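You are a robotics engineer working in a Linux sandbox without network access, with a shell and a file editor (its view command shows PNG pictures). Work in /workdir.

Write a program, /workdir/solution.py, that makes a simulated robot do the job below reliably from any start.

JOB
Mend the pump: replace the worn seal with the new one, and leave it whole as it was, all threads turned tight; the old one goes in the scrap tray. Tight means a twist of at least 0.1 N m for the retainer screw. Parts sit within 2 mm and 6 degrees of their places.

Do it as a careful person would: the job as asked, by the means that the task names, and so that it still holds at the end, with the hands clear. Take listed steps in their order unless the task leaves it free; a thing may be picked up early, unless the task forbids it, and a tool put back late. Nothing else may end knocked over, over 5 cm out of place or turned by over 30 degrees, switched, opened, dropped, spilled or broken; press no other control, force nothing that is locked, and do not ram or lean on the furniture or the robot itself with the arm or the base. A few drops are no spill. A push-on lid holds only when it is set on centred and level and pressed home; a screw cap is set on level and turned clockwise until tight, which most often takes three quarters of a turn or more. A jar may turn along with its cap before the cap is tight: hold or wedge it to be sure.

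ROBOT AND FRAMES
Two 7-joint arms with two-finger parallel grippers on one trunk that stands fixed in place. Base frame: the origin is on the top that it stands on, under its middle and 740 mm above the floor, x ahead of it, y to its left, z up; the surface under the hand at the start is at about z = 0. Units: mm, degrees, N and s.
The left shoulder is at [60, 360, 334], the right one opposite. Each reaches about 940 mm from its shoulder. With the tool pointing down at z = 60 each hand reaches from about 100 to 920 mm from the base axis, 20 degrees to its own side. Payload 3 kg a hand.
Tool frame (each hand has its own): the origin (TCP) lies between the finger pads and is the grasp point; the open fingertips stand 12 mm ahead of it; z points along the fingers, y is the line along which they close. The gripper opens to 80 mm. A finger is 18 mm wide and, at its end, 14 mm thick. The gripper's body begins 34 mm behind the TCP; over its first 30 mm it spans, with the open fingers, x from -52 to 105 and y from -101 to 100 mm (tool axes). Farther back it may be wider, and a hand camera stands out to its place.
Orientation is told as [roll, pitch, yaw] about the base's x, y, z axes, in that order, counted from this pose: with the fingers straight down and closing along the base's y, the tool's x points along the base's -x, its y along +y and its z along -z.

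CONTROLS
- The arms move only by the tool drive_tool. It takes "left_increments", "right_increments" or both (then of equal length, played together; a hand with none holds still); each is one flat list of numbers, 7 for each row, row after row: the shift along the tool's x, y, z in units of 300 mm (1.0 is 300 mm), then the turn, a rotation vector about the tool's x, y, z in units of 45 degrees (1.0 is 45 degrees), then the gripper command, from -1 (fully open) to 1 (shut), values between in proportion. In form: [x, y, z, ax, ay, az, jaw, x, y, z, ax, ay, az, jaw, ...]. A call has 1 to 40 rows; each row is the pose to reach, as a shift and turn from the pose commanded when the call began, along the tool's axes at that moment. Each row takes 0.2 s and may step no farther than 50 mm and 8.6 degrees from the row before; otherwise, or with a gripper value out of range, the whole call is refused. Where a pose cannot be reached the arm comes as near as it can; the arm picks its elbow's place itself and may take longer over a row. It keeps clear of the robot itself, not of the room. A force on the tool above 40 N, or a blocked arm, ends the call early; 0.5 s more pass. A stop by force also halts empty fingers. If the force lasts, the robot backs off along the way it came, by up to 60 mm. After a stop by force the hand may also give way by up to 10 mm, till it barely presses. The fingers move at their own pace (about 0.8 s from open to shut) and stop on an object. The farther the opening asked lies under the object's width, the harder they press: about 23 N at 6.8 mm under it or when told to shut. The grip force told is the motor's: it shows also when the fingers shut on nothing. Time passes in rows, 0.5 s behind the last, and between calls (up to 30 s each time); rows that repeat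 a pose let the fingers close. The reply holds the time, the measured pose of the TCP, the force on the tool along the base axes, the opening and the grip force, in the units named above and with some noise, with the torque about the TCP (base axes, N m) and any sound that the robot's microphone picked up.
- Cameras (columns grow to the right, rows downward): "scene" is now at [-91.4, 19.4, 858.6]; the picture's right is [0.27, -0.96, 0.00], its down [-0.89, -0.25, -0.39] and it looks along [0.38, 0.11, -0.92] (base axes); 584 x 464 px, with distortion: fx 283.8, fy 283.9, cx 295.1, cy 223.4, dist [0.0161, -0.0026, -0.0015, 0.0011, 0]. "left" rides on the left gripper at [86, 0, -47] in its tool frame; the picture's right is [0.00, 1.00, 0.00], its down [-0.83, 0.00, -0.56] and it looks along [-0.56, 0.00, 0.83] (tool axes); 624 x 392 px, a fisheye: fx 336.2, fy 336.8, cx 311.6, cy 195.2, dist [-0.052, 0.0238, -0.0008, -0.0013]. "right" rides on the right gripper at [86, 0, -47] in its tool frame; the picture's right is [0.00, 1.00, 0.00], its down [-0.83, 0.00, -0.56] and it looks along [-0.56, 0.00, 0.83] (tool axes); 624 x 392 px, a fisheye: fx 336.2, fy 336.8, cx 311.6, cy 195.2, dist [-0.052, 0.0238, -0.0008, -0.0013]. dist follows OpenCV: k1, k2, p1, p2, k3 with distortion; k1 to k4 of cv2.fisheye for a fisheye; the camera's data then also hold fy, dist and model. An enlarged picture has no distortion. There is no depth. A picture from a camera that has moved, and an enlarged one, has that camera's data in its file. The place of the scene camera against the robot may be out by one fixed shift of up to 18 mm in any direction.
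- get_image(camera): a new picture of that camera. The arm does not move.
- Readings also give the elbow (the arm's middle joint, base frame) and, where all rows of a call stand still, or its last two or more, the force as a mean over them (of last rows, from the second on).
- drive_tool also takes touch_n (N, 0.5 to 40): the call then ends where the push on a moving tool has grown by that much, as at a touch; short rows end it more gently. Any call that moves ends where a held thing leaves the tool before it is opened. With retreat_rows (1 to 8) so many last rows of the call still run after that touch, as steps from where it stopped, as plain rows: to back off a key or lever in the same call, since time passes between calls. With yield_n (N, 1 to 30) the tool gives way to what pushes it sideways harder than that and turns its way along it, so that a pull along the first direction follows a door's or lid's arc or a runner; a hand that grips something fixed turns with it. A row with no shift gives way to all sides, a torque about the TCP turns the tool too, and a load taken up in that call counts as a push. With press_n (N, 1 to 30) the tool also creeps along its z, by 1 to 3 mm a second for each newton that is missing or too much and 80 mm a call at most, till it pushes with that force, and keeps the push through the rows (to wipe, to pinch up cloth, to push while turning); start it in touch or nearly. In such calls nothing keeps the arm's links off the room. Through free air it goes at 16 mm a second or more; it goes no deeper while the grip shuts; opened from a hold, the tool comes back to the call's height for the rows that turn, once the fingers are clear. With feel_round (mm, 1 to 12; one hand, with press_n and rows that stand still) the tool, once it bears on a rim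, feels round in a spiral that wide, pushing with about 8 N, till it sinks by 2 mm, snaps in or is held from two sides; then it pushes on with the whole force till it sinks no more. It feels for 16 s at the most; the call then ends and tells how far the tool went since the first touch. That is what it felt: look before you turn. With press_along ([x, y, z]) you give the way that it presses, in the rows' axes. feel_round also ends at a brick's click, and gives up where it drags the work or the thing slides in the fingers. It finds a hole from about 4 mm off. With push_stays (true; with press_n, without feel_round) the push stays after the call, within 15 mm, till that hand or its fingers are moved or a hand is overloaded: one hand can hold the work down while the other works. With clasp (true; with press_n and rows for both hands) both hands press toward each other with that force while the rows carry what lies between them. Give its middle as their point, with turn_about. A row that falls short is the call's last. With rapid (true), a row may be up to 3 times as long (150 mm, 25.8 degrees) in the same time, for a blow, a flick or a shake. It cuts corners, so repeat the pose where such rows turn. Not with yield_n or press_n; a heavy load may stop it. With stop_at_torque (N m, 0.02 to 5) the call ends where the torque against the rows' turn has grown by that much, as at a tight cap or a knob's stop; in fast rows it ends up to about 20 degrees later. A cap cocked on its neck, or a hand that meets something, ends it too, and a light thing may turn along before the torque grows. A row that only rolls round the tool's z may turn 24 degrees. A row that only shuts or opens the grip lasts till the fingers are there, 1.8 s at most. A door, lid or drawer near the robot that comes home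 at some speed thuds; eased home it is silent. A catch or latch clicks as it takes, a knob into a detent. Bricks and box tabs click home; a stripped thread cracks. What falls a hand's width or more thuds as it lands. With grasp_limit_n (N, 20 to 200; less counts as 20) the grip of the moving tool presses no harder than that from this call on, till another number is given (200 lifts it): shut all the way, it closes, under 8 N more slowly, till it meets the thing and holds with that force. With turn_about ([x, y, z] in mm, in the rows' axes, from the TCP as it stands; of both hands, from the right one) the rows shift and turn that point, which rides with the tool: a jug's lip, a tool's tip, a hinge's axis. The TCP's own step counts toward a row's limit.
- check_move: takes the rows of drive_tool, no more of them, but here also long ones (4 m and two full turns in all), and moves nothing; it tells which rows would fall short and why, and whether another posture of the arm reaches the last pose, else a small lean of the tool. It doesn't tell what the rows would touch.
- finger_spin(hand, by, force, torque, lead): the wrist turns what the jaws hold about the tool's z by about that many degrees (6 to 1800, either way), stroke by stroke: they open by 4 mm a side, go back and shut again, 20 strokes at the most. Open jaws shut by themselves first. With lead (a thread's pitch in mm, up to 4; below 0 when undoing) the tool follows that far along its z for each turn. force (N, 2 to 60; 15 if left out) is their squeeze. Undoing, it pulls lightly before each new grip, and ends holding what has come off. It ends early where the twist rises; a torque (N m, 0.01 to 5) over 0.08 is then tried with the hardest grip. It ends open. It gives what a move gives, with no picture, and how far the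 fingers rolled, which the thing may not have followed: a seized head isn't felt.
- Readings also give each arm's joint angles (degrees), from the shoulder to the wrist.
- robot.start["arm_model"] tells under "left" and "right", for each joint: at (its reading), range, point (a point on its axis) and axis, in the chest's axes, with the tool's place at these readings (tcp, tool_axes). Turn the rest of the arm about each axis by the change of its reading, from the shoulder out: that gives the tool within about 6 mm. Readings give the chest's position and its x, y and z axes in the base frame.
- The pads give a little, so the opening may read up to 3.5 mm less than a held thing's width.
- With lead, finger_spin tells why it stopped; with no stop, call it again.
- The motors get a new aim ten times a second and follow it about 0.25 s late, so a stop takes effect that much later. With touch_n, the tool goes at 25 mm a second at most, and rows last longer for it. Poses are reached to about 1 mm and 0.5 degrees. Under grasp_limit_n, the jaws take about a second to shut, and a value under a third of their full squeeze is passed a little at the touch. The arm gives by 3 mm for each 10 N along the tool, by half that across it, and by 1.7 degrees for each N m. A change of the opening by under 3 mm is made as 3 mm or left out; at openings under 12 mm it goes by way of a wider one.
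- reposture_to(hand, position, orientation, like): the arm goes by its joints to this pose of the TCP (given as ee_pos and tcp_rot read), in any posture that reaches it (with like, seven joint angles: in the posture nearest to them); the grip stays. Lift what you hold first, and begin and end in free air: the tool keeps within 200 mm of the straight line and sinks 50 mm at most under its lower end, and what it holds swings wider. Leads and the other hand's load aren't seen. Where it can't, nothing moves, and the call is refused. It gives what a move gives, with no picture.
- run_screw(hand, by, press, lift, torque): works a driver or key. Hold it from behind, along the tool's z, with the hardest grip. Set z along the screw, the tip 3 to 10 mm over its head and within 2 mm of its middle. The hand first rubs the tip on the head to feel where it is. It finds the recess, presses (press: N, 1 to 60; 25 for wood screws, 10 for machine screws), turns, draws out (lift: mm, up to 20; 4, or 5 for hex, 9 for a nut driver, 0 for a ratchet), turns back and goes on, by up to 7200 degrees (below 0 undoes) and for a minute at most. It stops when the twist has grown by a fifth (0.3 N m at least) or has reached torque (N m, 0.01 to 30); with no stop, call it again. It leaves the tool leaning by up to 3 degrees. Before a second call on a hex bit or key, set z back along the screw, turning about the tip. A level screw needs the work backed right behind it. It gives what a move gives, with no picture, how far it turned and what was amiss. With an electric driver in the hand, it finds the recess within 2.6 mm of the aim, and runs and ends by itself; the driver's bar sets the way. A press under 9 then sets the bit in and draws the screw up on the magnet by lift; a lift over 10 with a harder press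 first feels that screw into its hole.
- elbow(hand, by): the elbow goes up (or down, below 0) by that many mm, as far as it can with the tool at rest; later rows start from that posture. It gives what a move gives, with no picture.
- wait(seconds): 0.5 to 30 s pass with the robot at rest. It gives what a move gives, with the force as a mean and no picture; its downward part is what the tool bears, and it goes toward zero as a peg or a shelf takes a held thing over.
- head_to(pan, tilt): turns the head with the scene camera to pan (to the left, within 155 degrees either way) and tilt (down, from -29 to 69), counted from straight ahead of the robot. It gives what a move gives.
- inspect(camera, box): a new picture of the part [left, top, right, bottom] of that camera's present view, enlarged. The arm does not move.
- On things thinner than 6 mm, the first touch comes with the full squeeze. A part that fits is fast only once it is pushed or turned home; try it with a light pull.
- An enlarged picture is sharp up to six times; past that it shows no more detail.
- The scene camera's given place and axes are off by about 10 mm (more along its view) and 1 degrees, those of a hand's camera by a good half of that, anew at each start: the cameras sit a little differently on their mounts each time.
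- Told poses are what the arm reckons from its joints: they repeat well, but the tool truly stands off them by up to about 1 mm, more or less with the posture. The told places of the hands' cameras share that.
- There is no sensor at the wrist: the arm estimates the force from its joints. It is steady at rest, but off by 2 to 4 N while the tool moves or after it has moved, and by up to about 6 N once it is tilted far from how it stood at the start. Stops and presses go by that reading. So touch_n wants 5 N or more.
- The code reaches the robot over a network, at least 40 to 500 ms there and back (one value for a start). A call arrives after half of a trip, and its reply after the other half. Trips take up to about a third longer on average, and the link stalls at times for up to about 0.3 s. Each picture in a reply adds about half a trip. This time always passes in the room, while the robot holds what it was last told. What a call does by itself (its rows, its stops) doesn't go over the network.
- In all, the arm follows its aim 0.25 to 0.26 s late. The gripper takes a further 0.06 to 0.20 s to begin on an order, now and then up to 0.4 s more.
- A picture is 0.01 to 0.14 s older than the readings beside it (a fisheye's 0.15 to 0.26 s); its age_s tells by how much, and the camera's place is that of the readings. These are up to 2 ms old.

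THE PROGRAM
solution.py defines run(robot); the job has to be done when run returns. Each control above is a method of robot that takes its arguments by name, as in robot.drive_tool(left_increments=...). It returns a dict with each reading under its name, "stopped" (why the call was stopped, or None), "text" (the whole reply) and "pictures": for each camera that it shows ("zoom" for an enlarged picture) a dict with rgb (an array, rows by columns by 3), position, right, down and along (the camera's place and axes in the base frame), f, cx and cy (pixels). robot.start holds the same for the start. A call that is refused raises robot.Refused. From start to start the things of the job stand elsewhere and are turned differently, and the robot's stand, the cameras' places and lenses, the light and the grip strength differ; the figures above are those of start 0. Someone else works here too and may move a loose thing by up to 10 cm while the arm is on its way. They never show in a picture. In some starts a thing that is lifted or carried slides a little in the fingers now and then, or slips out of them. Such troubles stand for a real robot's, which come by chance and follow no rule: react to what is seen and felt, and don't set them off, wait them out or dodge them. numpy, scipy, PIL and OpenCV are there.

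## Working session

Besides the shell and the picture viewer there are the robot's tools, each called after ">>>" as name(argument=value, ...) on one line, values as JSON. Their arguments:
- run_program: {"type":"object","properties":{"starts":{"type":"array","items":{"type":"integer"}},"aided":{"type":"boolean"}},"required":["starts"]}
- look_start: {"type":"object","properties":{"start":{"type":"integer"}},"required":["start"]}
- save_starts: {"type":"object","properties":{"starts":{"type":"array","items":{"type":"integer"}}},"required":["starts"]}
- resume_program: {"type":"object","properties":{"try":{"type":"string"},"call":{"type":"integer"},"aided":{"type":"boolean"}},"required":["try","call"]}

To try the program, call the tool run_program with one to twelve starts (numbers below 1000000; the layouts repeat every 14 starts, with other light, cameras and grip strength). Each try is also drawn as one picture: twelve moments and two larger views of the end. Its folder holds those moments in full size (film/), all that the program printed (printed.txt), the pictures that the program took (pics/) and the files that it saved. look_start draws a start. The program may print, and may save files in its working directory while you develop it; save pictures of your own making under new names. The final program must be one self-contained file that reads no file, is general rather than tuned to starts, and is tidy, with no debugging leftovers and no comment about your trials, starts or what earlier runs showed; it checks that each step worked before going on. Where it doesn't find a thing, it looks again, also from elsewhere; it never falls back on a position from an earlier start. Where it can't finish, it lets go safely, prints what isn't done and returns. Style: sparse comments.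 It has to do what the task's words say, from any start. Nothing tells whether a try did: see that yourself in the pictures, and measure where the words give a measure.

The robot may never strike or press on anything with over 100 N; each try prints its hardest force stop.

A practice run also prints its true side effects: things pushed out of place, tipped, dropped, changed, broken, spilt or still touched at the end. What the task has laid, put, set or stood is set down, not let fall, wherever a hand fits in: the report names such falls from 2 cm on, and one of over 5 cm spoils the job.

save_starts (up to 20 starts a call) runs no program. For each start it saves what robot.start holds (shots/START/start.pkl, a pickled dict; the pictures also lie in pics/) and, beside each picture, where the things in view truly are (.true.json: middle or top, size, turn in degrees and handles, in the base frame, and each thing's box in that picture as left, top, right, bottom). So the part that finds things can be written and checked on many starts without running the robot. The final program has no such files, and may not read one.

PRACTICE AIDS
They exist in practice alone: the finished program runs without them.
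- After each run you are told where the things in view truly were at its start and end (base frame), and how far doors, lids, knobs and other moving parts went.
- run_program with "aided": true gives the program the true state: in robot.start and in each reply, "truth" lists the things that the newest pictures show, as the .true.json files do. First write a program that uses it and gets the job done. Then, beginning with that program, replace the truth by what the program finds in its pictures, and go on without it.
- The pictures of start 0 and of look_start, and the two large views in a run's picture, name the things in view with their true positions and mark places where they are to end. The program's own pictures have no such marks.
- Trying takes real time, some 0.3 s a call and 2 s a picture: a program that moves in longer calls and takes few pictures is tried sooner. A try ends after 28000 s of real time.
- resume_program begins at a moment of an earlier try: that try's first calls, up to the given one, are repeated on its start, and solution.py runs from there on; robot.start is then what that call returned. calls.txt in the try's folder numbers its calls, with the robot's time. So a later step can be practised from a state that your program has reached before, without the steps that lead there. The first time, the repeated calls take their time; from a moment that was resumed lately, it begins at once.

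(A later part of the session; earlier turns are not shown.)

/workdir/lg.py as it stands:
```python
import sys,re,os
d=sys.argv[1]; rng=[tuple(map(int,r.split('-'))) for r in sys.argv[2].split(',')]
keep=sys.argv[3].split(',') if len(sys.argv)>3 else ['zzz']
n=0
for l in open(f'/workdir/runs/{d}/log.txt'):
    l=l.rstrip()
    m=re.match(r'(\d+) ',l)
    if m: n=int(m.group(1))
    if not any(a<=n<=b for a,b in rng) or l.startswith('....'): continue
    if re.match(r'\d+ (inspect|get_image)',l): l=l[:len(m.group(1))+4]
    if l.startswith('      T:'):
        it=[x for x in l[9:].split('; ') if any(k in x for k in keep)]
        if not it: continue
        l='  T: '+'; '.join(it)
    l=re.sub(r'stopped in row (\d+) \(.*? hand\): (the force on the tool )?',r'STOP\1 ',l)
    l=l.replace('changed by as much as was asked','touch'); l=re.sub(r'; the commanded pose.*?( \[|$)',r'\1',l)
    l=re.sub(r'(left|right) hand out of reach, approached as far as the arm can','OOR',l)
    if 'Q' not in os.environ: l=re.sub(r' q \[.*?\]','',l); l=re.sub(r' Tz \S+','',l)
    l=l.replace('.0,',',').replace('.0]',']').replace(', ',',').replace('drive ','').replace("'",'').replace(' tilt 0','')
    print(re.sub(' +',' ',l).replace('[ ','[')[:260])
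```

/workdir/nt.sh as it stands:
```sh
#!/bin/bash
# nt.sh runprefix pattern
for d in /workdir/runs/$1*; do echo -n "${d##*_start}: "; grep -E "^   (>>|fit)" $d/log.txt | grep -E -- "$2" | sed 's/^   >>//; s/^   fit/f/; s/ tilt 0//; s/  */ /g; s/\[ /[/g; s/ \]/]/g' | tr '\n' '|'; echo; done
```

>>> run_program(starts=[15,19,21,22,24,27,28,31,32,34,53,58], aided=true)

```text
start 15: the program ran to its end; ended at 538 s after 286 calls; force stops 0; side effects: none; picture: runs/024_start15/film.png
truly, at the start (base frame, mm): new seal middle [250.0, -260.0, 20.0], turned -90.0 degrees; finned cylinder middle [190.0, -40.0, 134.0], turned -90.0 degrees; scrap tray top [250.0, 600.0, 4.0], turned -180.0 degrees; cup seal leaflet middle [497.0, 444.0, 133.0], turned -79.0 degrees; electric cross screwdriver middle [211.0, 390.0, 159.0], turned -90.0 degrees
truly, at the end (base frame, mm): new seal middle [190.0, -40.0, 134.0], turned -156.0 degrees; seal retainer middle [190.0, -40.0, 139.0], turned -91.0 degrees; finned cylinder middle [191.0, -40.0, 134.0], turned -90.0 degrees; retainer screw middle [190.0, -40.0, 137.0], turned -2.0 degrees; worn seal middle [256.0, 601.0, 8.0], turned 148.0 degrees; scrap tray top [250.0, 603.0, 4.0], turned -180.0 degrees; returned twin pump middle [182.0, 20.0, 120.0], turned -90.0 degrees; cross screwdriver middle [132.0, -203.0, 15.0], turned -65.0 degrees; electric cross screwdriver middle [211.0, 389.0, 159.0], turned -90.0 degrees
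truly, parts that move: way bar (green end pushed in: it drives in; red: o slides from -5 (shut) to 5 (open) mm: -5 at the start, -5 to 5 on the way, -5 at the end; electric cross screwdriver shaft turns from 0 (shut) to 360 (open) degrees: -0 at the start, -0 to 5973.1 on the way, 3697.8 at the end
The pump is mended.

start 19: the program ran to its end; ended at 436 s after 245 calls; force stops 1, the hardest at 40 N; side effects: rs scrap was pushed out of place; picture: runs/024_start19/film.png
truly, at the start (base frame, mm): new seal middle [250.0, -260.0, 20.0], turned -90.0 degrees; finned cylinder middle [190.0, -40.0, 134.0], turned -90.0 degrees; scrap tray top [250.0, 600.0, 4.0], turned -180.0 degrees; cup seal leaflet middle [574.0, 384.0, 133.0], turned -91.0 degrees; electric cross screwdriver middle [211.0, 390.0, 159.0], turned -90.0 degrees; way bar (green end pushed in: it drives in; red: o middle [216.0, 390.0, 108.0], slid to -5.0 (shut -5.0, open 5.0); electric cross screwdriver shaft middle [210.0, 390.0, 55.0], turned to -0.0 degrees (shut 0.0, open 360.0); tool block middle [210.0, 390.0, 35.0], turned -90.0 degrees
truly, at the end (base frame, mm): new seal middle [250.0, -260.0, 20.0], turned -90.0 degrees; seal retainer middle [343.0, -60.0, 8.0], turned -89.0 degrees; finned cylinder middle [430.0, -171.0, 24.0], turned -90.0 degrees; retainer screw middle [344.0, -60.0, 13.0], turned -46.0 degrees; worn seal middle [453.0, -44.0, 8.0], turned -3.0 degrees; scrap tray top [486.0, -60.0, 4.0], turned 30.0 degrees
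truly, parts that move: way bar (green end pushed in: it drives in; red: o slides from -5 (shut) to 5 (open) mm: -5 at the start, -5 to -5 on the way, -5 at the end; electric cross screwdriver shaft turns from 0 (shut) to 360 (open) degrees: -0 at the start, -0 to 4418.4 on the way, 4418.4 at the end
Stopped: stopped in row 11 (left hand): the force on the tool passed its limit at 40 N (the readings are from after the stop); the commanded pose is now the measured one. Not done: scrap the worn seal, fit the new seal, refit the retainer, tighten the screw, put the driver back, refit the cylinder.

start 21: the program ran to its end; ended at 606 s after 337 calls; force stops 0; side effects: none; picture: runs/024_start21/film.png
truly, at the start (base frame, mm): new seal middle [250.0, -260.0, 20.0], turned -90.0 degrees; finned cylinder middle [190.0, -40.0, 134.0], turned -90.0 degrees; scrap tray top [250.0, 600.0, 4.0], turned -180.0 degrees; cup seal leaflet middle [454.0, 336.0, 133.0], turned -80.0 degrees; electric cross screwdriver middle [211.0, 390.0, 159.0], turned -90.0 degrees
truly, at the end (base frame, mm): new seal middle [190.0, -40.0, 134.0], turned -156.0 degrees; seal retainer middle [190.0, -40.0, 139.0], turned -91.0 degrees; finned cylinder middle [190.0, -40.0, 134.0], turned -90.0 degrees; retainer screw middle [190.0, -40.0, 137.0], turned 101.0 degrees; worn seal middle [256.0, 602.0, 8.0], turned 180.0 degrees; scrap tray top [250.0, 603.0, 4.0], turned 180.0 degrees; returned twin pump middle [181.0, 20.0, 120.0], turned -90.0 degrees; cross screwdriver middle [93.0, -195.0, 15.0], turned -69.0 degrees; electric cross screwdriver middle [208.0, 389.0, 159.0], turned -91.0 degrees
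truly, parts that move: way bar (green end pushed in: it drives in; red: o slides from -5 (shut) to 5 (open) mm: -5 at the start, -5 to 5 on the way, -5 at the end; electric cross screwdriver shaft turns from 0 (shut) to 360 (open) degrees: -0 at the start, -0 to 5350.1 on the way, 3113 at the end
The pump is mended.

start 22: the program ran to its end; ended at 534 s after 286 calls; force stops 0; side effects: none; picture: runs/024_start22/film.png
truly, at the start (base frame, mm): new seal middle [250.0, -260.0, 20.0], turned -90.0 degrees; finned cylinder middle [190.0, -40.0, 134.0], turned -90.0 degrees; scrap tray top [250.0, 600.0, 4.0], turned -180.0 degrees; cup seal leaflet middle [443.0, 465.0, 133.0], turned -97.0 degrees; electric cross screwdriver middle [211.0, 390.0, 159.0], turned -90.0 degrees
truly, at the end (base frame, mm): new seal middle [190.0, -40.0, 134.0], turned -156.0 degrees; seal retainer middle [190.0, -40.0, 139.0], turned -90.0 degrees; finned cylinder middle [191.0, -40.0, 134.0], turned -91.0 degrees; retainer screw middle [190.0, -40.0, 137.0], turned -11.0 degrees; worn seal middle [256.0, 602.0, 8.0], turned 149.0 degrees; scrap tray top [250.0, 603.0, 4.0], turned -180.0 degrees; returned twin pump middle [182.0, 20.0, 120.0], turned -90.0 degrees; cross screwdriver middle [140.0, -216.0, 15.0], turned -83.0 degrees
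truly, parts that move: way bar (green end pushed in: it drives in; red: o slides from -5 (shut) to 5 (open) mm: -5 at the start, -5 to 5 on the way, -5 at the end; electric cross screwdriver shaft turns from 0 (shut) to 360 (open) degrees: -0 at the start, -0 to 5586.6 on the way, 3369.5 at the end
The pump is mended.

start 24: the program ran to its end; ended at 604 s after 284 calls; force stops 0; side effects: none; picture: runs/024_start24/film.png
truly, at the start (base frame, mm): new seal middle [250.0, -260.0, 20.0], turned -90.0 degrees; finned cylinder middle [190.0, -40.0, 134.0], turned -90.0 degrees; scrap tray top [250.0, 600.0, 4.0], turned -180.0 degrees; cup seal leaflet middle [513.0, 336.0, 133.0], turned -84.0 degrees
truly, at the end (base frame, mm): new seal middle [190.0, -40.0, 134.0], turned -155.0 degrees; seal retainer middle [190.0, -41.0, 139.0], turned -89.0 degrees; finned cylinder middle [190.0, -41.0, 134.0], turned -90.0 degrees; retainer screw middle [190.0, -40.0, 137.0], turned -103.0 degrees; worn seal middle [255.0, 601.0, 8.0], turned 150.0 degrees; scrap tray top [250.0, 603.0, 4.0], turned -180.0 degrees; returned twin pump middle [181.0, 20.0, 120.0], turned -90.0 degrees; cross screwdriver middle [96.0, -192.0, 15.0], turned -59.0 degrees
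truly, parts that move: way bar (green end pushed in: it drives in; red: o slides from -5 (shut) to 5 (open) mm: -5 at the start, -5 to 5 on the way, -5 at the end; electric cross screwdriver shaft turns from 0 (shut) to 360 (open) degrees: -0 at the start, -0 to 6880.8 on the way, 4587.9 at the end
The pump is mended.

start 27: the program ran to its end; ended at 557 s after 298 calls; force stops 0; side effects: none; picture: runs/024_start27/film.png
truly, at the start (base frame, mm): new seal middle [250.0, -260.0, 20.0], turned -90.0 degrees; finned cylinder middle [190.0, -40.0, 134.0], turned -90.0 degrees; scrap tray top [250.0, 600.0, 4.0], turned -180.0 degrees; cup seal leaflet middle [466.0, 429.0, 133.0], turned -104.0 degrees; electric cross screwdriver middle [211.0, 390.0, 159.0], turned -90.0 degrees; way bar (green end pushed in: it drives in; red: o middle [216.0, 390.0, 108.0], slid to -5.0 (shut -5.0, open 5.0)
truly, at the end (base frame, mm): new seal middle [191.0, -40.0, 134.0], turned -154.0 degrees; seal retainer middle [190.0, -40.0, 139.0], turned -90.0 degrees; finned cylinder middle [190.0, -40.0, 134.0], turned -90.0 degrees; retainer screw middle [190.0, -40.0, 137.0], turned 141.0 degrees; worn seal middle [257.0, 602.0, 8.0], turned 149.0 degrees; scrap tray top [250.0, 603.0, 4.0], turned -180.0 degrees; returned twin pump middle [181.0, 20.0, 120.0], turned -90.0 degrees; cross screwdriver middle [32.0, -178.0, 15.0], turned -100.0 degrees; electric cross screwdriver middle [212.0, 388.0, 159.0], turned -91.0 degrees
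truly, parts that move: way bar (green end pushed in: it drives in; red: o slides from -5 (shut) to 5 (open) mm: -5 at the start, -5 to 5 on the way, -5 at the end; electric cross screwdriver shaft turns from 0 (shut) to 360 (open) degrees: -0 at the start, -0 to 6090.8 on the way, 3786.1 at the end
The pump is mended.

start 28: the program ran to its end; ended at 535 s after 287 calls; force stops 0; side effects: none; picture: runs/024_start28/film.png
truly, at the start (base frame, mm): new seal middle [250.0, -260.0, 20.0], turned -90.0 degrees; finned cylinder middle [190.0, -40.0, 134.0], turned -90.0 degrees; scrap tray top [250.0, 600.0, 4.0], turned -180.0 degrees; cup seal leaflet middle [483.0, 404.0, 133.0], turned -93.0 degrees; electric cross screwdriver middle [211.0, 390.0, 159.0], turned -90.0 degrees
truly, at the end (base frame, mm): new seal middle [190.0, -40.0, 134.0], turned -161.0 degrees; seal retainer middle [190.0, -41.0, 139.0], turned -91.0 degrees; finned cylinder middle [190.0, -41.0, 134.0], turned -90.0 degrees; retainer screw middle [190.0, -40.0, 137.0], turned -156.0 degrees; worn seal middle [254.0, 600.0, 8.0], turned 150.0 degrees; scrap tray top [250.0, 600.0, 4.0], turned 180.0 degrees; returned twin pump middle [181.0, 20.0, 120.0], turned -90.0 degrees; cross screwdriver middle [159.0, -224.0, 15.0], turned -97.0 degrees
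truly, parts that move: way bar (green end pushed in: it drives in; red: o slides from -5 (shut) to 5 (open) mm: -5 at the start, -5 to 5 on the way, -5 at the end; electric cross screwdriver shaft turns from 0 (shut) to 360 (open) degrees: -0 at the start, -0 to 6523.9 on the way, 4291.2 at the end
The pump is mended.

start 31: the program ran to its end; ended at 502 s after 283 calls; force stops 1, the hardest at 40 N; side effects: none; picture: runs/024_start31/film.png
truly, at the start (base frame, mm): new seal middle [250.0, -260.0, 20.0], turned -90.0 degrees; finned cylinder middle [190.0, -40.0, 134.0], turned -90.0 degrees; scrap tray top [250.0, 600.0, 4.0], turned -180.0 degrees; cup seal leaflet middle [492.0, 430.0, 133.0], turned -96.0 degrees; electric cross screwdriver middle [211.0, 390.0, 159.0], turned -90.0 degrees; returned twin pump middle [181.0, 20.0, 120.0], turned -90.0 degrees
truly, at the end (base frame, mm): new seal middle [189.0, -40.0, 134.0], turned -155.0 degrees; seal retainer middle [190.0, -41.0, 139.0], turned -91.0 degrees; finned cylinder middle [189.0, -41.0, 134.0], turned -91.0 degrees; retainer screw middle [190.0, -40.0, 137.0], turned -117.0 degrees; worn seal middle [256.0, 600.0, 8.0], turned 148.0 degrees; scrap tray top [250.0, 601.0, 4.0], turned -180.0 degrees; returned twin pump middle [181.0, 20.0, 120.0], turned -90.0 degrees; cross screwdriver middle [180.0, -251.0, 15.0], turned -89.0 degrees; electric cross screwdriver middle [212.0, 390.0, 159.0], turned -90.0 degrees
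truly, parts that move: way bar (green end pushed in: it drives in; red: o slides from -5 (shut) to 5 (open) mm: -5 at the start, -5 to 5 on the way, -5 at the end; electric cross screwdriver shaft turns from 0 (shut) to 360 (open) degrees: -0 at the start, -0 to 4769.6 on the way, 2691.2 at the end
The pump is mended.

start 32: the program ran to its end; ended at 560 s after 295 calls; force stops 0; side effects: none; picture: runs/024_start32/film.png
truly, at the start (base frame, mm): new seal middle [250.0, -260.0, 20.0], turned -90.0 degrees; finned cylinder middle [190.0, -40.0, 134.0], turned -90.0 degrees; scrap tray top [250.0, 600.0, 4.0], turned -180.0 degrees; cup seal leaflet middle [514.0, 377.0, 133.0], turned -100.0 degrees; electric cross screwdriver middle [211.0, 390.0, 159.0], turned -90.0 degrees
truly, at the end (base frame, mm): new seal middle [191.0, -40.0, 134.0], turned -156.0 degrees; seal retainer middle [191.0, -40.0, 139.0], turned -90.0 degrees; finned cylinder middle [191.0, -40.0, 134.0], turned -91.0 degrees; retainer screw middle [191.0, -40.0, 137.0], turned -179.0 degrees; worn seal middle [256.0, 600.0, 8.0], turned 149.0 degrees; scrap tray top [250.0, 602.0, 4.0], turned -180.0 degrees; returned twin pump middle [182.0, 20.0, 120.0], turned -90.0 degrees; cross screwdriver middle [150.0, -240.0, 15.0], turned -97.0 degrees; electric cross screwdriver middle [212.0, 390.0, 159.0], turned -90.0 degrees
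truly, parts that move: way bar (green end pushed in: it drives in; red: o slides from -5 (shut) to 5 (open) mm: -5 at the start, -5 to 5 on the way, -5 at the end; electric cross screwdriver shaft turns from 0 (shut) to 360 (open) degrees: -0 at the start, -0 to 5068.7 on the way, 2877.9 at the end
The pump is mended.

start 34: the program ran to its end; ended at 585 s after 300 calls; force stops 0; side effects: none; picture: runs/024_start34/film.png
truly, at the start (base frame, mm): new seal middle [250.0, -260.0, 20.0], turned -90.0 degrees; finned cylinder middle [190.0, -40.0, 134.0], turned -90.0 degrees; scrap tray top [250.0, 600.0, 4.0], turned -180.0 degrees; cup seal leaflet middle [478.0, 365.0, 133.0], turned -103.0 degrees; electric cross screwdriver middle [211.0, 390.0, 159.0], turned -90.0 degrees
truly, at the end (base frame, mm): new seal middle [190.0, -40.0, 134.0], turned -156.0 degrees; seal retainer middle [190.0, -41.0, 139.0], turned -91.0 degrees; finned cylinder middle [190.0, -40.0, 134.0], turned -91.0 degrees; retainer screw middle [190.0, -40.0, 137.0], turned -19.0 degrees; worn seal middle [255.0, 599.0, 8.0], turned 149.0 degrees; scrap tray top [250.0, 601.0, 4.0], turned 180.0 degrees; returned twin pump middle [181.0, 20.0, 120.0], turned -90.0 degrees; cross screwdriver middle [133.0, -209.0, 15.0], turned -101.0 degrees; electric cross screwdriver middle [208.0, 388.0, 159.0], turned -91.0 degrees
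truly, parts that move: way bar (green end pushed in: it drives in; red: o slides from -5 (shut) to 5 (open) mm: -5 at the start, -5 to 5 on the way, -5 at the end; electric cross screwdriver shaft turns from 0 (shut) to 360 (open) degrees: -0 at the start, -0 to 7761.1 on the way, 5518.4 at the end
The pump is mended.

start 53: the program ran to its end; ended at 143 s after 77 calls; force stops 0; side effects: none; picture: runs/024_start53/film.png
truly, at the start (base frame, mm): new seal middle [250.0, -310.0, 20.0], turned -90.0 degrees; finned cylinder middle [190.0, -90.0, 134.0], turned -90.0 degrees; cup seal leaflet middle [522.0, 214.0, 133.0], turned -77.0 degrees
truly, at the end (base frame, mm): new seal middle [250.0, -310.0, 20.0], turned -90.0 degrees; seal retainer middle [190.0, -90.0, 139.0], turned -90.0 degrees; finned cylinder middle [427.0, -226.0, 24.0], turned -89.0 degrees; retainer screw middle [190.0, -90.0, 137.0], turned -90.0 degrees; worn seal middle [190.0, -90.0, 134.0], turned -90.0 degrees; scrap tray top [250.0, 550.0, 4.0], turned -180.0 degrees; returned twin pump middle [181.0, -30.0, 120.0], turned -90.0 degrees; way bar (green end pushed in: it drives in; red: o middle [397.0, -111.0, 26.0], slid to 5.0 (shut -5.0, open 5.0); electric cross screwdriver shaft middle [353.0, -81.0, 21.0], turned to -0.0 degrees (shut 0.0, open 360.0); cup seal leaflet middle [522.0, 214.0, 133.0], turned -77.0 degrees; electric cross screwdriver middle [439.0, -140.0, 21.0], turned -125.0 degrees
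truly, parts that move: way bar (green end pushed in: it drives in; red: o slides from -5 (shut) to 5 (open) mm: -5 at the start, -5 to 5 on the way, 5 at the end; electric cross screwdriver shaft turns from 0 (shut) to 360 (open) degrees: -0 at the start, -0 to -0 on the way, -0 at the end
Stopped: stopped in row 6 (right hand): the held thing left the tool; the commanded pose is now the measured one. Not done: undo the screw, take off the retainer, scrap the worn seal, fit the new seal, refit the retainer, tighten the screw, put the driver back, refit the cylinder.

start 58: the program ran to its end; ended at 549 s after 308 calls; force stops 0; side effects: none; picture: runs/024_start58/film.png
truly, at the start (base frame, mm): new seal middle [250.0, -310.0, 20.0], turned -90.0 degrees; finned cylinder middle [190.0, -90.0, 134.0], turned -90.0 degrees; scrap tray top [250.0, 550.0, 4.0], turned -180.0 degrees; cup seal leaflet middle [473.0, 410.0, 133.0], turned -89.0 degrees; electric cross screwdriver middle [211.0, 340.0, 159.0], turned -90.0 degrees
truly, at the end (base frame, mm): new seal middle [190.0, -91.0, 134.0], turned -156.0 degrees; seal retainer middle [190.0, -91.0, 139.0], turned -93.0 degrees; finned cylinder middle [190.0, -91.0, 134.0], turned -90.0 degrees; retainer screw middle [190.0, -90.0, 137.0], turned -95.0 degrees; worn seal middle [253.0, 550.0, 8.0], turned -101.0 degrees; scrap tray top [250.0, 554.0, 4.0], turned 180.0 degrees; returned twin pump middle [181.0, -30.0, 120.0], turned -90.0 degrees; cross screwdriver middle [163.0, -285.0, 15.0], turned -90.0 degrees
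truly, parts that move: way bar (green end pushed in: it drives in; red: o slides from -5 (shut) to 5 (open) mm: -5 at the start, -5 to 5 on the way, -5 at the end; electric cross screwdriver shaft turns from 0 (shut) to 360 (open) degrees: -0 at the start, -0 to 5285.2 on the way, 2958.4 at the end
The pump is mended.
```

```bash
cd /workdir; ./nt.sh 024 '!!!|slid|place'; grep -n "limit at" runs/024_start31/log.txt runs/024_start19/log.txt | cut -c1-330
```

```text
15: 
19: 135 !!! dropped worn seal [247.5 597.9 125.]|136 !!! search worn seal|146 place [245. 593. 21.] [13.9]|146 !!! found worn seal [247.3 593.1 10.9] 6 0.92 ([248.0, 593.0, 8.0], 0)|161 !!! dropped worn seal [277.5 620.2 319.8]|162 !!! search worn seal|173 place [266. 567. 21.] [12.6]|173 !!! found worn seal [266.8 568. 10.2] 5 0.84 ([267.0, 568.0, 8.0], 0)|184 !!! grasp failed worn seal [-0.2 -0.5 24.8]|
21: 130 !!! dropped worn seal [255.5 600.8 29.2]|131 !!! search worn seal|141 place [255. 601. 20.] [12.7]|141 !!! found worn seal [255.4 600.8 4.5] 2 0.85 ([256.0, 601.0, 8.0], 0)|149 !!! grasp failed worn seal [0.9 0.5 24.6]|158 !!! grasp failed worn seal [0. 0.2 25.2]|226 slid retainer [0.1 -0.2 0.8] 0|
22: 160 slid new seal [-0.2 0.9 -0.9] 0|
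24: 173 slid retainer [-0.9 0.1 -0.8] 0|
27: 171 slid new seal [0.3 -0.6 1.1] 1|
28: 
31: 173 slid retainer [0.1 -0.8 -0.6] 0|
32: 
34: 
53: 
58: 118 !!! dropped worn seal [421.8 97.5 301.3]|119 !!! search worn seal|131 place [427. 95. 21.] [12.9]|131 !!! found worn seal [421.5 87.2 5.5] 5 0.86 ([420.0, 86.0, 4.0], 0)|198 slid retainer [1. 0.2 0.8] 1|
runs/024_start31/log.txt:229:149 drive l 249.9 [250.6, -259.2, 29.7] [0.0, 0.1, -175.0] F [0.1, -1.1, 0.6] Tz -0.04 g 42.2 14.2 q [64, 44, 9, 103, -11, 35, -95] {'grasp_limit_n': 200} stopped in row 1 (left hand): the force on the tool passed its limit at 40 N (the readings are from after the  
runs/024_start19/log.txt:318:205 drive l 355.1 [575.2, 522.0, 142.1] [-1.0, 2.1, -0.6] F [-2.7, 2.4, 1.6] Tz -0.05 g 56.2 0.0 q [-50, 19, 33, 127, -16, 40, -7]  stopped in row 11 (left hand): the force on the tool passed its limit at 40 N (the readings are from after the 
runs/024_start19/log.txt:343:<run_path>.Trouble: stopped in row 11 (left hand): the force on the tool passed its limit at 40 N (the readings are from after the stop); the commanded pose is now the measured one
```

```bash
cd /workdir; python3 lg.py 024_start31 145-153 new | cut -c1-200; echo; python3 lg.py 024_start19 133-136,184-225 tray,worn | cut -c1-200
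```

```text
145 l 245.1 [249.5,-258.5,73.8] [0.1,-0.1,-175] F [0.7,-1.5,-1.1] g 61.2 0.0
146 ins
 fit146 SEAL 6 [250. -259.7 16.4] [-0.1 -1. 0. ] yaw 0.0 score 0.74
147 l 246.3 [249.5,-260.5,63.9] [-0.5,0.2,-175] F [0.1,-1.5,-0.5] g 61.2 0.0
148 l 248.9 [250.7,-259.3,29.4] [0.1,0.1,-175] F [-0.8,-2.2,-1.3] g 61.2 0.0 {touch_n: 12}
149 l 249.9 [250.6,-259.2,29.7] [0,0.1,-175] F [0.1,-1.1,0.6] g 42.2 14.2 {grasp_limit_n: 200} STOP1 passed its limit at 40 N (the readings are from after the
 T: new seal ([250,-259,20],-90,1)
150 l 251.8 [250.6,-259.1,39.7] [0.1,0.1,-175] F [-0.9,-1.3,-0.2] g 42.2 14.3
 T: new seal ([250,-259,30],-90,1)
151 l 252.8 [250.5,-259,50.8] [0,0.1,-175] F [0.2,-0.5,-0.8] g 42.2 14.8
 T: new seal ([250,-259,41],-90,1)
 >>151 held new seal 0 0 False
152 l 255.6 [318,-79.8,229.6] [0,0.1,-175] F [0.7,-1.6,-0.7] g 42.2 14.1
 T: new seal ([317,-80,220],-90,1)
153 repos l 256.6 [318.1,-79.9,229.6] [0,0.1,-175] F [0.7,-1.5,-0.8] g 42.2 13.8

133 l 226.9 [266.2,605.7,319.8] [-7.6,6.1,-0.5] F [0.4,0.4,0.4] g 42.0 8.4
 T: worn seal ([267,604,310],146,10)
134 get
135 l 229.2 [247.5,597.9,125] [-2.5,2.1,0.3] F [0.4,0.4,-0.8] g 40.1 0.1 STOP7 the held thing left the tool [heard: thud]
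 T: worn seal ([248,593,8],147,0)
 >>135 !!! dropped worn seal [247.5 597.9 125. ]
136 l 230.8 [247.3,597,220] [-2.5,2.1,0.3] F [0.4,1,-1.4] g 80.0 0.2
 >>136 !!! search worn seal
184 l 311.1 [266.8,568.3,42.8] [0.7,-5.5,-53.4] F [0.9,1.6,0.3] g 61.4 0.0
 >>184 !!! grasp failed worn seal [-0.2 -0.5 24.8]
185 l 312.8 [266.1,568.5,88] [0.7,-5.5,-53.3] F [0.7,-0.6,-1.1] g 61.4 0.0
186 check_move every row is in reach
187 l 315.9 [268.7,569.5,299.7] [0.9,-2.8,-78.8] F [0.8,0.9,-1] g 61.4 0.0
188 l 324.5 [267.7,569.6,102.7] [0.9,-2.8,-78.3] F [0.6,0.7,0.4] g 61.4 0.1 {touch_n: 10}
189 l 326.8 [267.2,567.7,63] [1.4,-2.7,-78.3] F [0.4,0.2,0.4] g 61.4 0.0 {touch_n: 10}
190 ins
 fit190 SEAL 6 [267.7 568.1 5.1] [-0. 0.2 0. ] tilt 1 yaw 1.6 score 0.68
191 l 328.1 [267.9,568.4,53.1] [1.4,-2.7,-78.4] F [1.3,0.3,0.5] g 61.4 0.0
192 l 330.7 [267.2,568.6,18.5] [0.9,-2.7,-78.7] F [0.1,-0.2,0.4] g 61.4 0.1 {touch_n: 12}
193 l 336.3 [267.1,568.1,18.8] [0.4,-2.8,-78.3] F [0.2,-0.2,2.7] g 45.4 22.4 {grasp_limit_n: 200}
 T: worn seal ([266,567,8],145,0); scrap tray ([240,586,4],-167,None); scrap tray ([240,586,15],-77,0)
194 l 338.2 [267.3,568.6,28.1] [0.7,-2.8,-78.5] F [1,0.6,-2.4] g 45.0 20.7
 T: worn seal ([266,567,18],145,0); scrap tray ([241,588,12],-168,None); scrap tray ([241,588,23],-78,2)
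195 l 340.0 [266.2,568.5,59.1] [0.7,-2.8,-78.5] F [1.1,0.8,-2.2] g 45.0 21.0
 T: worn seal ([265,567,49],145,0); scrap tray ([240,588,43],-168,None); scrap tray ([239,588,54],-78,2)
 >>195 held worn seal -3 0 False
196 l 342.6 [299.1,600.2,320.4] [0.9,-2.5,-78.5] F [0.1,-0.6,-2.6] g 45.0 20.7
 T: worn seal ([298,599,310],145,0); scrap tray ([273,620,304],-168,None); scrap tray ([272,620,315],-78,3)
197 repos l 344.1 [299.3,600.3,320.3] [1,-2.6,-78.4] F [0.8,0.4,-0.9] g 45.0 20.6
 T: worn seal ([298,599,310],145,1); scrap tray ([273,620,315],-78,3)
198 l 347.4 [278.4,620.5,319.9] [-7.3,6.4,-0.6] F [1.1,0.3,-0.5] g 45.0 20.5
 T: worn seal ([278,618,310],-137,12); scrap tray ([252,597,311],-90,None); scrap tray ([253,598,322],-1,11)
199 l 348.3 [266.1,605.3,320] [-7.9,6.7,-0.2] F [1.8,1,-1] g 45.0 20.6
 T: worn seal ([265,602,310],-137,13); scrap tray ([240,581,312],-89,None); scrap tray ([241,583,322],0,11)
200 get
201 l 350.1 [194.9,649.5,319.6] [-9.3,4.1,-0.7] F [1.4,-0.8,-1.2] g 45.0 20.6
 T: worn seal ([195,646,310],-138,12); scrap tray ([169,625,311],-90,None); scrap tray ([170,627,321],-1,10)
202 get
203 l 352.3 [323.1,543.4,320.1] [-5.7,7.9,-0.3] F [0.8,1.3,-0.9] g 45.0 20.5
 T: worn seal ([322,541,310],-137,12); scrap tray ([296,520,311],-90,None); scrap tray ([298,521,322],0,11)
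204 get
205 l 355.1 [575.2,522,142.1] [-1,2.1,-0.6] F [-2.7,2.4,1.6] g 56.2 0.0 STOP11 passed its limit at 40 N (the readings are from after the
 T: worn seal ([570,515,132],-125,9); scrap tray ([536,499,122],-98,None); scrap tray ([534,499,133],-8,9)
Traceback (most recent call last):
 File "solution.py",line 1415,in run
 todo[0][1]()
 ~~~~~~~~~~^^
 File "solution.py",line 1394,in <lambda>
 ("scrap the worn seal",lambda: self.carry(self.worn,self.scrap)),
 ~~~~~~~~~~^^^^^^^^^^^^^^^^^^^^^^^
 File "solution.py",line 1248,in carry
 return deliver(part)
 File "solution.py",line 1345,in scrap
 floor,R = self.find_tray()
 ~~~~~~~~~~~~~~^^
 File "solution.py",line 1336,in find_tray
 arm.go(tray.centre + UP * 90,R)
 ~~~~~~^^^^^^^^^^^^^^^^^^^^^^^^^^
 File "solution.py",line 523,in go
 return self.follow([(p,self.R if R is None else R)],**options)
 ~~~~~~~~~~~^^^^^^^^^^^^^^^^^^^^^^^^^^^^^^^^^^^^^^^^^^^^^^
 File "solution.py",line 520,in follow
 return self.play(poses + poses[-1:] * rest,**options)
 ~~~~~~~~~^^^^^^^^^^^^^^^^^^^^^^^^^^^^^^^^^^^^^^
 File "solution.py",line 500,in play
 raise Trouble(stopped or f"the {self.side} arm falls short")
<run_path>.Trouble: STOP11 passed its limit at 40 N (the readings are from after the stop)

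206 r 357.1 [478.1,-420.8,458.7] [-0.1,-0.1,35.1] F [-1.8,-3.3,-4.2] g 42.0 45.4
 T: worn seal ([570,519,131],-125,9); scrap tray ([536,503,121],-97,None); scrap tray ([534,503,131],-8,10)
207 l 359.9 [384.7,461.2,319.6] [-1,1.9,-0.3] F [2.2,1,-1.9] g 44.5 18.3
 T: worn seal ([380,460,308],-125,13); scrap tray ([351,439,296],-91,None); scrap tray ([349,439,306],-1,14)
208 repos l 361.5 [384.8,461.6,319.1] [-0.9,1.8,-0.1] F [1.3,0.8,-1.3] g 44.5 17.8
 T: scrap tray ([352,440,296],-91,None); scrap tray ([349,440,306],-1,14)
209 l 366.5 [396.1,52.1,281.1] [-1.9,-1,-161.7] F [1.4,2.6,-0.6] g 44.5 18.0
 T: worn seal ([400,55,270],75,16); scrap tray ([420,83,256],108,None); scrap tray ([423,84,266],-162,17)
210 l 369.5 [321.2,-80.7,230.8] [0.2,-3,120.3] F [1.2,1.4,-1.1] g 44.5 17.4
 T: worn seal ([324,-84,219],-3,18); scrap tray ([355,-97,204],30,None); scrap tray ([357,-100,214],119,19)
211 repos l 370.7 [321.2,-80.6,230.6] [0.2,-3,120.3] F [1.1,2,-1.1] g 44.5 18.0
 T: scrap tray ([358,-100,214],119,19)
212 check_move every row is in reach
 T: scrap tray ([357,-100,214],119,19)
213 l 373.2 [449.4,-40.2,64.1] [-0.1,-3.3,120.1] F [0.4,1.5,-0.7] g 44.5 17.9
 T: worn seal ([453,-43,53],-3,19); scrap tray ([484,-56,37],30,None); scrap tray ([486,-59,48],119,19)
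214 l 374.6 [448.9,-40.7,27.8] [-0.3,-3,120.1] F [0.3,1,2.2] g 44.6 18.5
 T: worn seal ([453,-44,17],-3,7); scrap tray ([485,-59,10],30,None); scrap tray ([486,-60,20],120,5)
215 l 376.8 [448.9,-40.9,19.5] [-0.4,-3.4,120.3] F [0.2,0.7,1.2] g 44.6 18.4 {touch_n: 5} STOP8 touch
 T: worn seal ([453,-45,9],-3,1); scrap tray ([486,-60,4],30,None); scrap tray ([486,-60,15],120,0)
216 l 377.9 [449,-40.7,19.7] [0.1,-3.4,120] F [0,0.8,0.9] g 44.6 18.4 {touch_n: 5} STOP3 touch
 >>216 down worn seal 5.2 [0. -3. 120.]
217 l 378.9 [449,-40.7,19.5] [0.1,-3.4,120] F [0.8,0.3,-0.2] g 61.6 0.1 {grasp_limit_n: 200}
 T: worn seal ([453,-44,8],-3,0)
218 l 380.7 [449,-40.3,67.4] [0.1,-3.4,120] F [1.1,0.7,-2.2] g 61.6 0.1
219 ins
 fit219 SEAL 6 [452.6 -43.1 0.7] [4.1 -2.4 0. ] yaw 0.0 score 0.49
220 l 383.0 [450.4,-40.4,299.4] [0.4,-3.6,119.9] F [1,0.4,-1.7] g 61.6 0.1
221 l 388.1 [459.8,125.5,429.3] [-0.5,0.5,-80.9] F [1.4,-0.9,-2.2] g 61.6 0.0
222 l 390.5 [442.1,181.8,462.9] [0.2,0.2,-24.9] F [1.2,0.1,-2.4] g 61.6 0.1
223 r 393.5 [321,-80.5,399.9] [0,-6.1,89.8] F [0.1,-0.3,-3.9] g 42.0 45.4
224 repos r 394.9 [321.1,-80.8,400] [0,-6,89.8] F [-0.7,-0.9,-2.3] g 42.0 44.7
225 ins
 fit225 BIT 2 [321.9 -80.6 208.2] [-0.3 -1.2 0. ] yaw -90.2 score 0.76
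 >>225 tip [-1.4 -1.1 191.8] [-0.2 -0.8 191.8] 0.76 21.1 [-1.8 0.1 193. ]
```

```bash
cd /workdir; Q=1 python3 lg.py 024_start53 48-77 'electric,way' | cut -c1-220; sed -n 130,140p runs/024_start19/calls.txt | cut -c1-150; cat > solution.py <<'E'
def run(robot):
    robot.wait(seconds=2)
    print(robot.start["left_ee_pos"])
E
```

```text
48 l 82.7 [429.5,-220.1,30.8] [0,-0.1,119.9] F [2.6,-0.1,0.9] Tz 0.09 g 75.8 0.0 q [52,49,6,92,-7,40,-178] {grasp_limit_n: 200}
49 l 84.6 [429.4,-219.6,78.1] [0,-0.1,119.9] F [0.7,1.7,0.8] Tz -0.06 g 75.8 0.1 q [51,43,8,94,-8,44,-178]
50 ins
 fit50 CYLINDER 6 [430.1 -219.2 0.1] [-0.2 0.3 0. ] yaw -0.1 score 0.84
51 l 87.2 [429.8,-218.7,301.4] [0,-0.1,119.9] F [0.4,-0.6,0] Tz -0.05 g 75.8 0.0 q [50,26,10,87,-4,67,-180]
52 l 92.4 [473.7,86.7,443.3] [0.1,-0.1,-80.6] F [0.5,1.2,1.2] Tz 0.0 g 75.8 0.1 q [42,-12,-8,116,-2,76,-46]
53 l 94.8 [442.6,181.9,462.4] [-0.2,0.2,-24.7] F [0.8,0.1,1.7] Tz -0.03 g 75.8 0.1 q [31,-25,-5,125,-2,80,2]
54 l 98.1 [98.6,351.2,628.6] [-35.1,29.8,-69.9] F [3.6,-0.3,-1] Tz 0.32 g 75.8 0.1 q [34,-51,-9,116,10,159,-22]
55 repos l 99.6 [98.7,351.4,628.5] [-34.9,29.6,-69.7] F [3.5,0.3,-1] Tz 0.28 g 75.8 0.1 q [15,-50,0,115,0,160,-46]
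56 r 103.9 [270.1,10,449.6] [-0.3,0,150] F [0.6,0.8,0.9] Tz 0.1 g 80.0 0.2 q [42,-26,15,126,7,78,-96]
57 repos r 105.4 [270.5,9.8,449.2] [-0.3,0,149.9] F [0.7,0.7,1.3] Tz -0.02 g 80.0 0.0 q [61,-25,0,127,0,78,-90]
58 r 107.7 [249,200,350.2] [0,0.2,179.8] F [1.4,0.3,0.5] Tz -0.01 g 80.0 0.1 q [66,7,6,108,-1,66,-108]
59 get
60 ins
61 r 109.8 [225.4,260.9,310] [0.3,-6.3,179.7] F [0.4,0.1,1.1] Tz 0.06 g 80.0 0.1 q [66,19,8,96,4,67,-107]
62 repos r 112.7 [225.5,261.4,310.3] [0.2,-6.1,179.6] F [1,0.1,0.3] Tz -0.06 g 80.0 0.0 q [16,46,78,94,-40,77,-81]
63 r 114.4 [209.9,340,270.1] [0.1,-6.1,179.3] F [0.4,-0.1,0.9] Tz -0.02 g 80.0 0.1 q [35,55,67,76,-44,79,-81]
64 ins
 >>64 cross [211.3 339.6 225.7] -0.4
65 r 115.8 [212.2,339.9,244.5] [0,-6.1,179.8] F [0.3,-0.2,1.6] Tz 0.11 g 80.0 0.1 q [34,56,65,77,-45,76,-81]
66 r 118.8 [211.5,339.6,197.1] [0,-6.1,179.3] F [0.4,0.4,2] Tz 0.11 g 80.0 0.1 q [34,59,64,80,-47,72,-80] {touch_n: 15}
67 r 120.5 [211.5,339.6,197.3] [0,-6.1,179.3] F [0.4,0.3,2.2] Tz 0.1 g 41.9 35.3 q [34,59,64,80,-47,72,-80] {grasp_limit_n: 200}
68 r 123.5 [210.8,338.9,276.6] [0,-6.1,179.3] F [1.1,0.2,-2.9] Tz 0.09 g 41.9 35.2 q [34,55,68,75,-44,80,-81]
 T: electric cross ([210,339,238],-90,0)
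69 r 125.1 [226.7,259.8,310.1] [0,-5.9,179.8] F [1.2,0.3,-2.6] Tz 0.01 g 41.9 34.8 q [15,46,77,95,-40,76,-81]
 T: electric cross ([226,260,272],-90,0)
70 repos r 128.2 [227.3,260.2,310] [0.1,-5.8,179.8] F [0,0.2,-2.6] Tz 0.05 g 41.9 34.9 q [72,18,2,97,5,67,-108]
 T: electric cross ([226,260,271],-90,0)
71 r 131.1 [269.4,9.5,449.1] [-0.1,-0.2,150.3] F [-0.3,0.8,-4] Tz 0.08 g 41.9 34.3 q [62,-25,-2,127,-1,78,-89]
 T: electric cross ([272,8,410],-119,6)
72 r 132.9 [302.8,-63.9,427.6] [-1,-3,118.8] F [-0.3,0.4,1.5] Tz 0.06 g 0.0 25.7 q [53,-34,-3,137,1,74,-68] STOP6 the held thing left the tool [heard: thud]
 T: electric cross ([333,-63,148],-141,15)
Traceback (most recent call last):
 File "solution.py",line 1415,in run
 todo[0][1]()
 ~~~~~~~~~~^^
 File "solution.py",line 1392,in <lambda>
 ("undo the screw",lambda: self.driver.drive(inward=False)),
 ~~~~~~~~~~~~~~~~~^^^^^^^^^^^^^^
 File "solution.py",line 804,in drive
 self.set_way(inward)
 ~~~~~~~~~~~~^^^^^^^^
 File "solution.py",line 736,in set_way
 self.stand_by_pump()
 ~~~~~~~~~~~~~~~~~~^^
 File "solution.py",line 731,in stand_by_pump
 self.right.swing((self.job.pump + [130,-40,400],self.upright(90)))
 ~~~~~~~~~~~~~~~~^^^^^^^^^^^^^^^^^^^^^^^^^^^^^^^^^^^^^^^^^^^^^^^^^^^^^
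 File "solution.py",line 588,in swing
 self.follow(way)
 ~~~~~~~~~~~^^^^^
 File "solution.py",line 520,in follow
 return self.play(poses + poses[-1:] * rest,**options)
 ~~~~~~~~~^^^^^^^^^^^^^^^^^^^^^^^^^^^^^^^^^^^^^^
 File "solution.py",line 496,in play
 raise Dropped(stopped)
<run_path>.Dropped: STOP6 the held thing left the tool

73 r 135.0 [302.3,-64.4,487.5] [-1.1,-3,118.8] F [0.7,0.5,0.2] Tz -0.12 g 0.0 26.2 q [53,-33,-3,128,1,83,-68] [heard: click]
74 l 138.4 [442.1,181.8,462.7] [-0.1,0.2,-25.4] F [0.2,-0.3,1.8] Tz 0.1 g 75.8 0.0 q [4,-26,17,125,7,81,-7]
75 repos l 140.0 [442,181.9,463] [0,0.1,-25.4] F [2.2,0.1,0.1] Tz 0.2 g 75.8 0.0 q [25,-25,0,125,0,80,0]
76 l 141.2 [442,182,462.8] [-0.1,0.1,-24.9] F [1.7,-0.2,1.4] Tz 0.28 g 75.8 0.0 q [25,-25,0,125,0,80,0]
77 r 143.2 [320.5,-129.5,400.1] [0,-6.3,90] F [-0.4,1,1.9] Tz 0.07 g 0.0 26.2 q [43,-41,-4,147,3,70,-50]
 T: way bar (green 5.0; electric cross ([439,-140,21],-125,90)
130 220.5 s drive_tool
131 224.1 s drive_tool
132 225.9 s reposture_to
133 226.9 s drive_tool
134 227.0 s get_image
135 229.2 s drive_tool
136 230.8 s drive_tool
137 232.6 s drive_tool
138 235.4 s drive_tool
139 236.4 s drive_tool
140 236.5 s get_image
```

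>>> resume_program(try="024_start19", call=136)

```text
start 19: the program ran to its end; ended at 233 s after 1 calls; force stops 0; side effects: rs block power is still touched; picture: runs/025_start19/film.png
truly, at the start (base frame, mm): new seal middle [250.0, -260.0, 20.0], turned -90.0 degrees; finned cylinder middle [190.0, -40.0, 134.0], turned -90.0 degrees; scrap tray top [250.0, 600.0, 4.0], turned -180.0 degrees; cup seal leaflet middle [574.0, 384.0, 133.0], turned -91.0 degrees; electric cross screwdriver middle [211.0, 390.0, 159.0], turned -90.0 degrees; way bar (green end pushed in: it drives in; red: o middle [216.0, 390.0, 108.0], slid to -5.0 (shut -5.0, open 5.0); electric cross screwdriver shaft middle [210.0, 390.0, 55.0], turned to -0.0 degrees (shut 0.0, open 360.0); tool block middle [210.0, 390.0, 35.0], turned -90.0 degrees
truly, at the end (base frame, mm): new seal middle [250.0, -260.0, 20.0], turned -90.0 degrees; seal retainer middle [343.0, -60.0, 8.0], turned -89.0 degrees; finned cylinder middle [430.0, -171.0, 24.0], turned -90.0 degrees; retainer screw middle [344.0, -60.0, 13.0], turned -46.0 degrees; worn seal middle [248.0, 593.0, 8.0], turned 147.0 degrees; scrap tray top [250.0, 600.0, 4.0], turned -180.0 degrees; electric cross screwdriver middle [477.0, -422.0, 359.0], turned 125.0 degrees; way bar (green end pushed in: it drives in; red: o middle [469.0, -428.0, 310.0], slid to -5.0 (shut -5.0, open 5.0); electric cross screwdriver shaft middle [469.0, -428.0, 256.0], turned to 4363.2 degrees (shut 0.0, open 360.0); scrap tray middle [250.0, 600.0, 15.0], turned -90.0 degrees; tool block middle [210.0, 390.0, 35.0], turned -90.0 degrees; cup seal leaflet middle [574.0, 384.0, 133.0], turned -91.0 degrees
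truly, parts that move: way bar (green end pushed in: it drives in; red: o slides from -5 (shut) to 5 (open) mm: -5 at the start, -5 to -5 on the way, -5 at the end; electric cross screwdriver shaft turns from 0 (shut) to 360 (open) degrees: -0 at the start, -0 to 4363.2 on the way, 4363.2 at the end
[247.3, 597.1, 220.0]
```

```bash
cd /workdir; cat > solution.py <<'E'
def run(robot):
    rows=[]
    for k in range(1,4): rows+=[0,0,0,0,0,0,-1]
    robot.drive_tool(left_increments=rows)
    robot.drive_tool(left_increments=[0,0,-0.1,0,0,0,-1, 0,0,-0.2,0,0,0,-1])
    robot.wait(seconds=2)
    print(robot.start["left_ee_pos"])
E
python3 lg.py 024_start22 122-134 worn | cut -c1-120
```

```text
122 l 216.0 [321.1,-79.8,229.6] [0.2,0.1,119.7] F [-0.1,0.7,-1.8] g 42.2 9.3
 T: worn seal ([321,-79,221],-90,0)
123 l 221.4 [419.8,203.3,314.8] [-0.1,-0.1,-75.9] F [0.4,-1,-0.5] g 42.2 9.6
 T: worn seal ([420,202,306],74,1)
124 l 225.0 [277.5,620,320] [-7.7,6.2,-0.6] F [0.9,0.6,0.4] g 42.2 9.2
 T: worn seal ([277,619,311],150,10)
125 repos l 227.0 [277.6,619.9,319.8] [-7.6,6.3,-0.5] F [0.8,0.5,-0.3] g 42.2 9.3
126 l 228.1 [266.1,605.2,320.5] [-7.6,6.3,-0.5] F [0.4,-0.9,-0.5] g 42.2 8.4
 T: worn seal ([266,604,311],150,10)
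127 get
128 l 230.5 [248.5,600,124.3] [-2,1.4,-0.2] F [1.3,0.7,0.3] g 42.2 8.6
 T: worn seal ([249,600,115],150,2)
129 get
 fit129 TRAY 6 [248.3 600.1 34.4] [-0.8 -0.5 0. ] yaw -0.3 score 0.79
130 l 233.1 [254.8,599.7,29.1] [-2.1,1.6,0.3] F [1,-0.3,-0.4] g 42.2 8.6
 T: worn seal ([256,599,20],150,3)
131 l 235.9 [255.4,600.7,17.5] [-1.6,1.7,-0.2] F [0.7,-0.9,-0.2] g 42.2 8.7 {touch_n: 5} STOP11 touch
 T: worn seal ([256,601,9],150,2)
 >>131 down worn seal 0.1 [-2. 2. -0.]
132 l 236.9 [255.4,600.7,17.6] [-1.6,1.7,-0.2] F [0.5,-0.3,-0.3] g 48.2 0.0 {grasp_limit_n: 200}
 T: worn seal ([256,603,8],150,0)
133 l 238.8 [255.6,600.3,65] [-1.6,1.7,-0.2] F [1.1,-0.8,-0.6] g 48.2 0.1
 T: worn seal ([256,602,8],149,0)
134 l 239.9 [255.5,600.4,105.2] [-1.6,1.7,-0.2] F [0,-0.1,-0.2] g 48.2 0.2
```

>>> resume_program(try="024_start22", call=129)

```text
start 22: the program ran to its end; ended at 236 s after 3 calls; force stops 0; side effects: rs block power is still touched; rs worn was dropped, not set down; picture: runs/026_start22/film.png
truly, at the start (base frame, mm): new seal middle [250.0, -260.0, 20.0], turned -90.0 degrees; finned cylinder middle [190.0, -40.0, 134.0], turned -90.0 degrees; scrap tray top [250.0, 600.0, 4.0], turned -180.0 degrees; cup seal leaflet middle [443.0, 465.0, 133.0], turned -97.0 degrees; electric cross screwdriver middle [211.0, 390.0, 159.0], turned -90.0 degrees
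truly, at the end (base frame, mm): new seal middle [250.0, -260.0, 20.0], turned -90.0 degrees; seal retainer middle [340.0, -60.0, 8.0], turned -90.0 degrees; finned cylinder middle [430.0, -169.0, 24.0], turned -90.0 degrees; retainer screw middle [340.0, -60.0, 13.0], turned 97.0 degrees; worn seal middle [249.0, 600.0, 8.0], turned 150.0 degrees; scrap tray top [250.0, 600.0, 4.0], turned -180.0 degrees; electric cross screwdriver middle [478.0, -422.0, 362.0], turned 125.0 degrees; way bar (green end pushed in: it drives in; red: o middle [469.0, -428.0, 312.0], slid to -5.0 (shut -5.0, open 5.0); electric cross screwdriver shaft middle [468.0, -428.0, 258.0], turned to 5586.6 degrees (shut 0.0, open 360.0); scrap tray middle [250.0, 600.0, 15.0], turned -90.0 degrees; cup seal leaflet middle [443.0, 465.0, 133.0], turned -97.0 degrees; tool block middle [210.0, 390.0, 35.0], turned -90.0 degrees
truly, parts that move: way bar (green end pushed in: it drives in; red: o slides from -5 (shut) to 5 (open) mm: -5 at the start, -5 to -5 on the way, -5 at the end; electric cross screwdriver shaft turns from 0 (shut) to 360 (open) degrees: 5586.6 at the start, 5586.6 to 5586.6 on the way, 5586.6 at the end
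[248.4, 599.7, 124.4]
```

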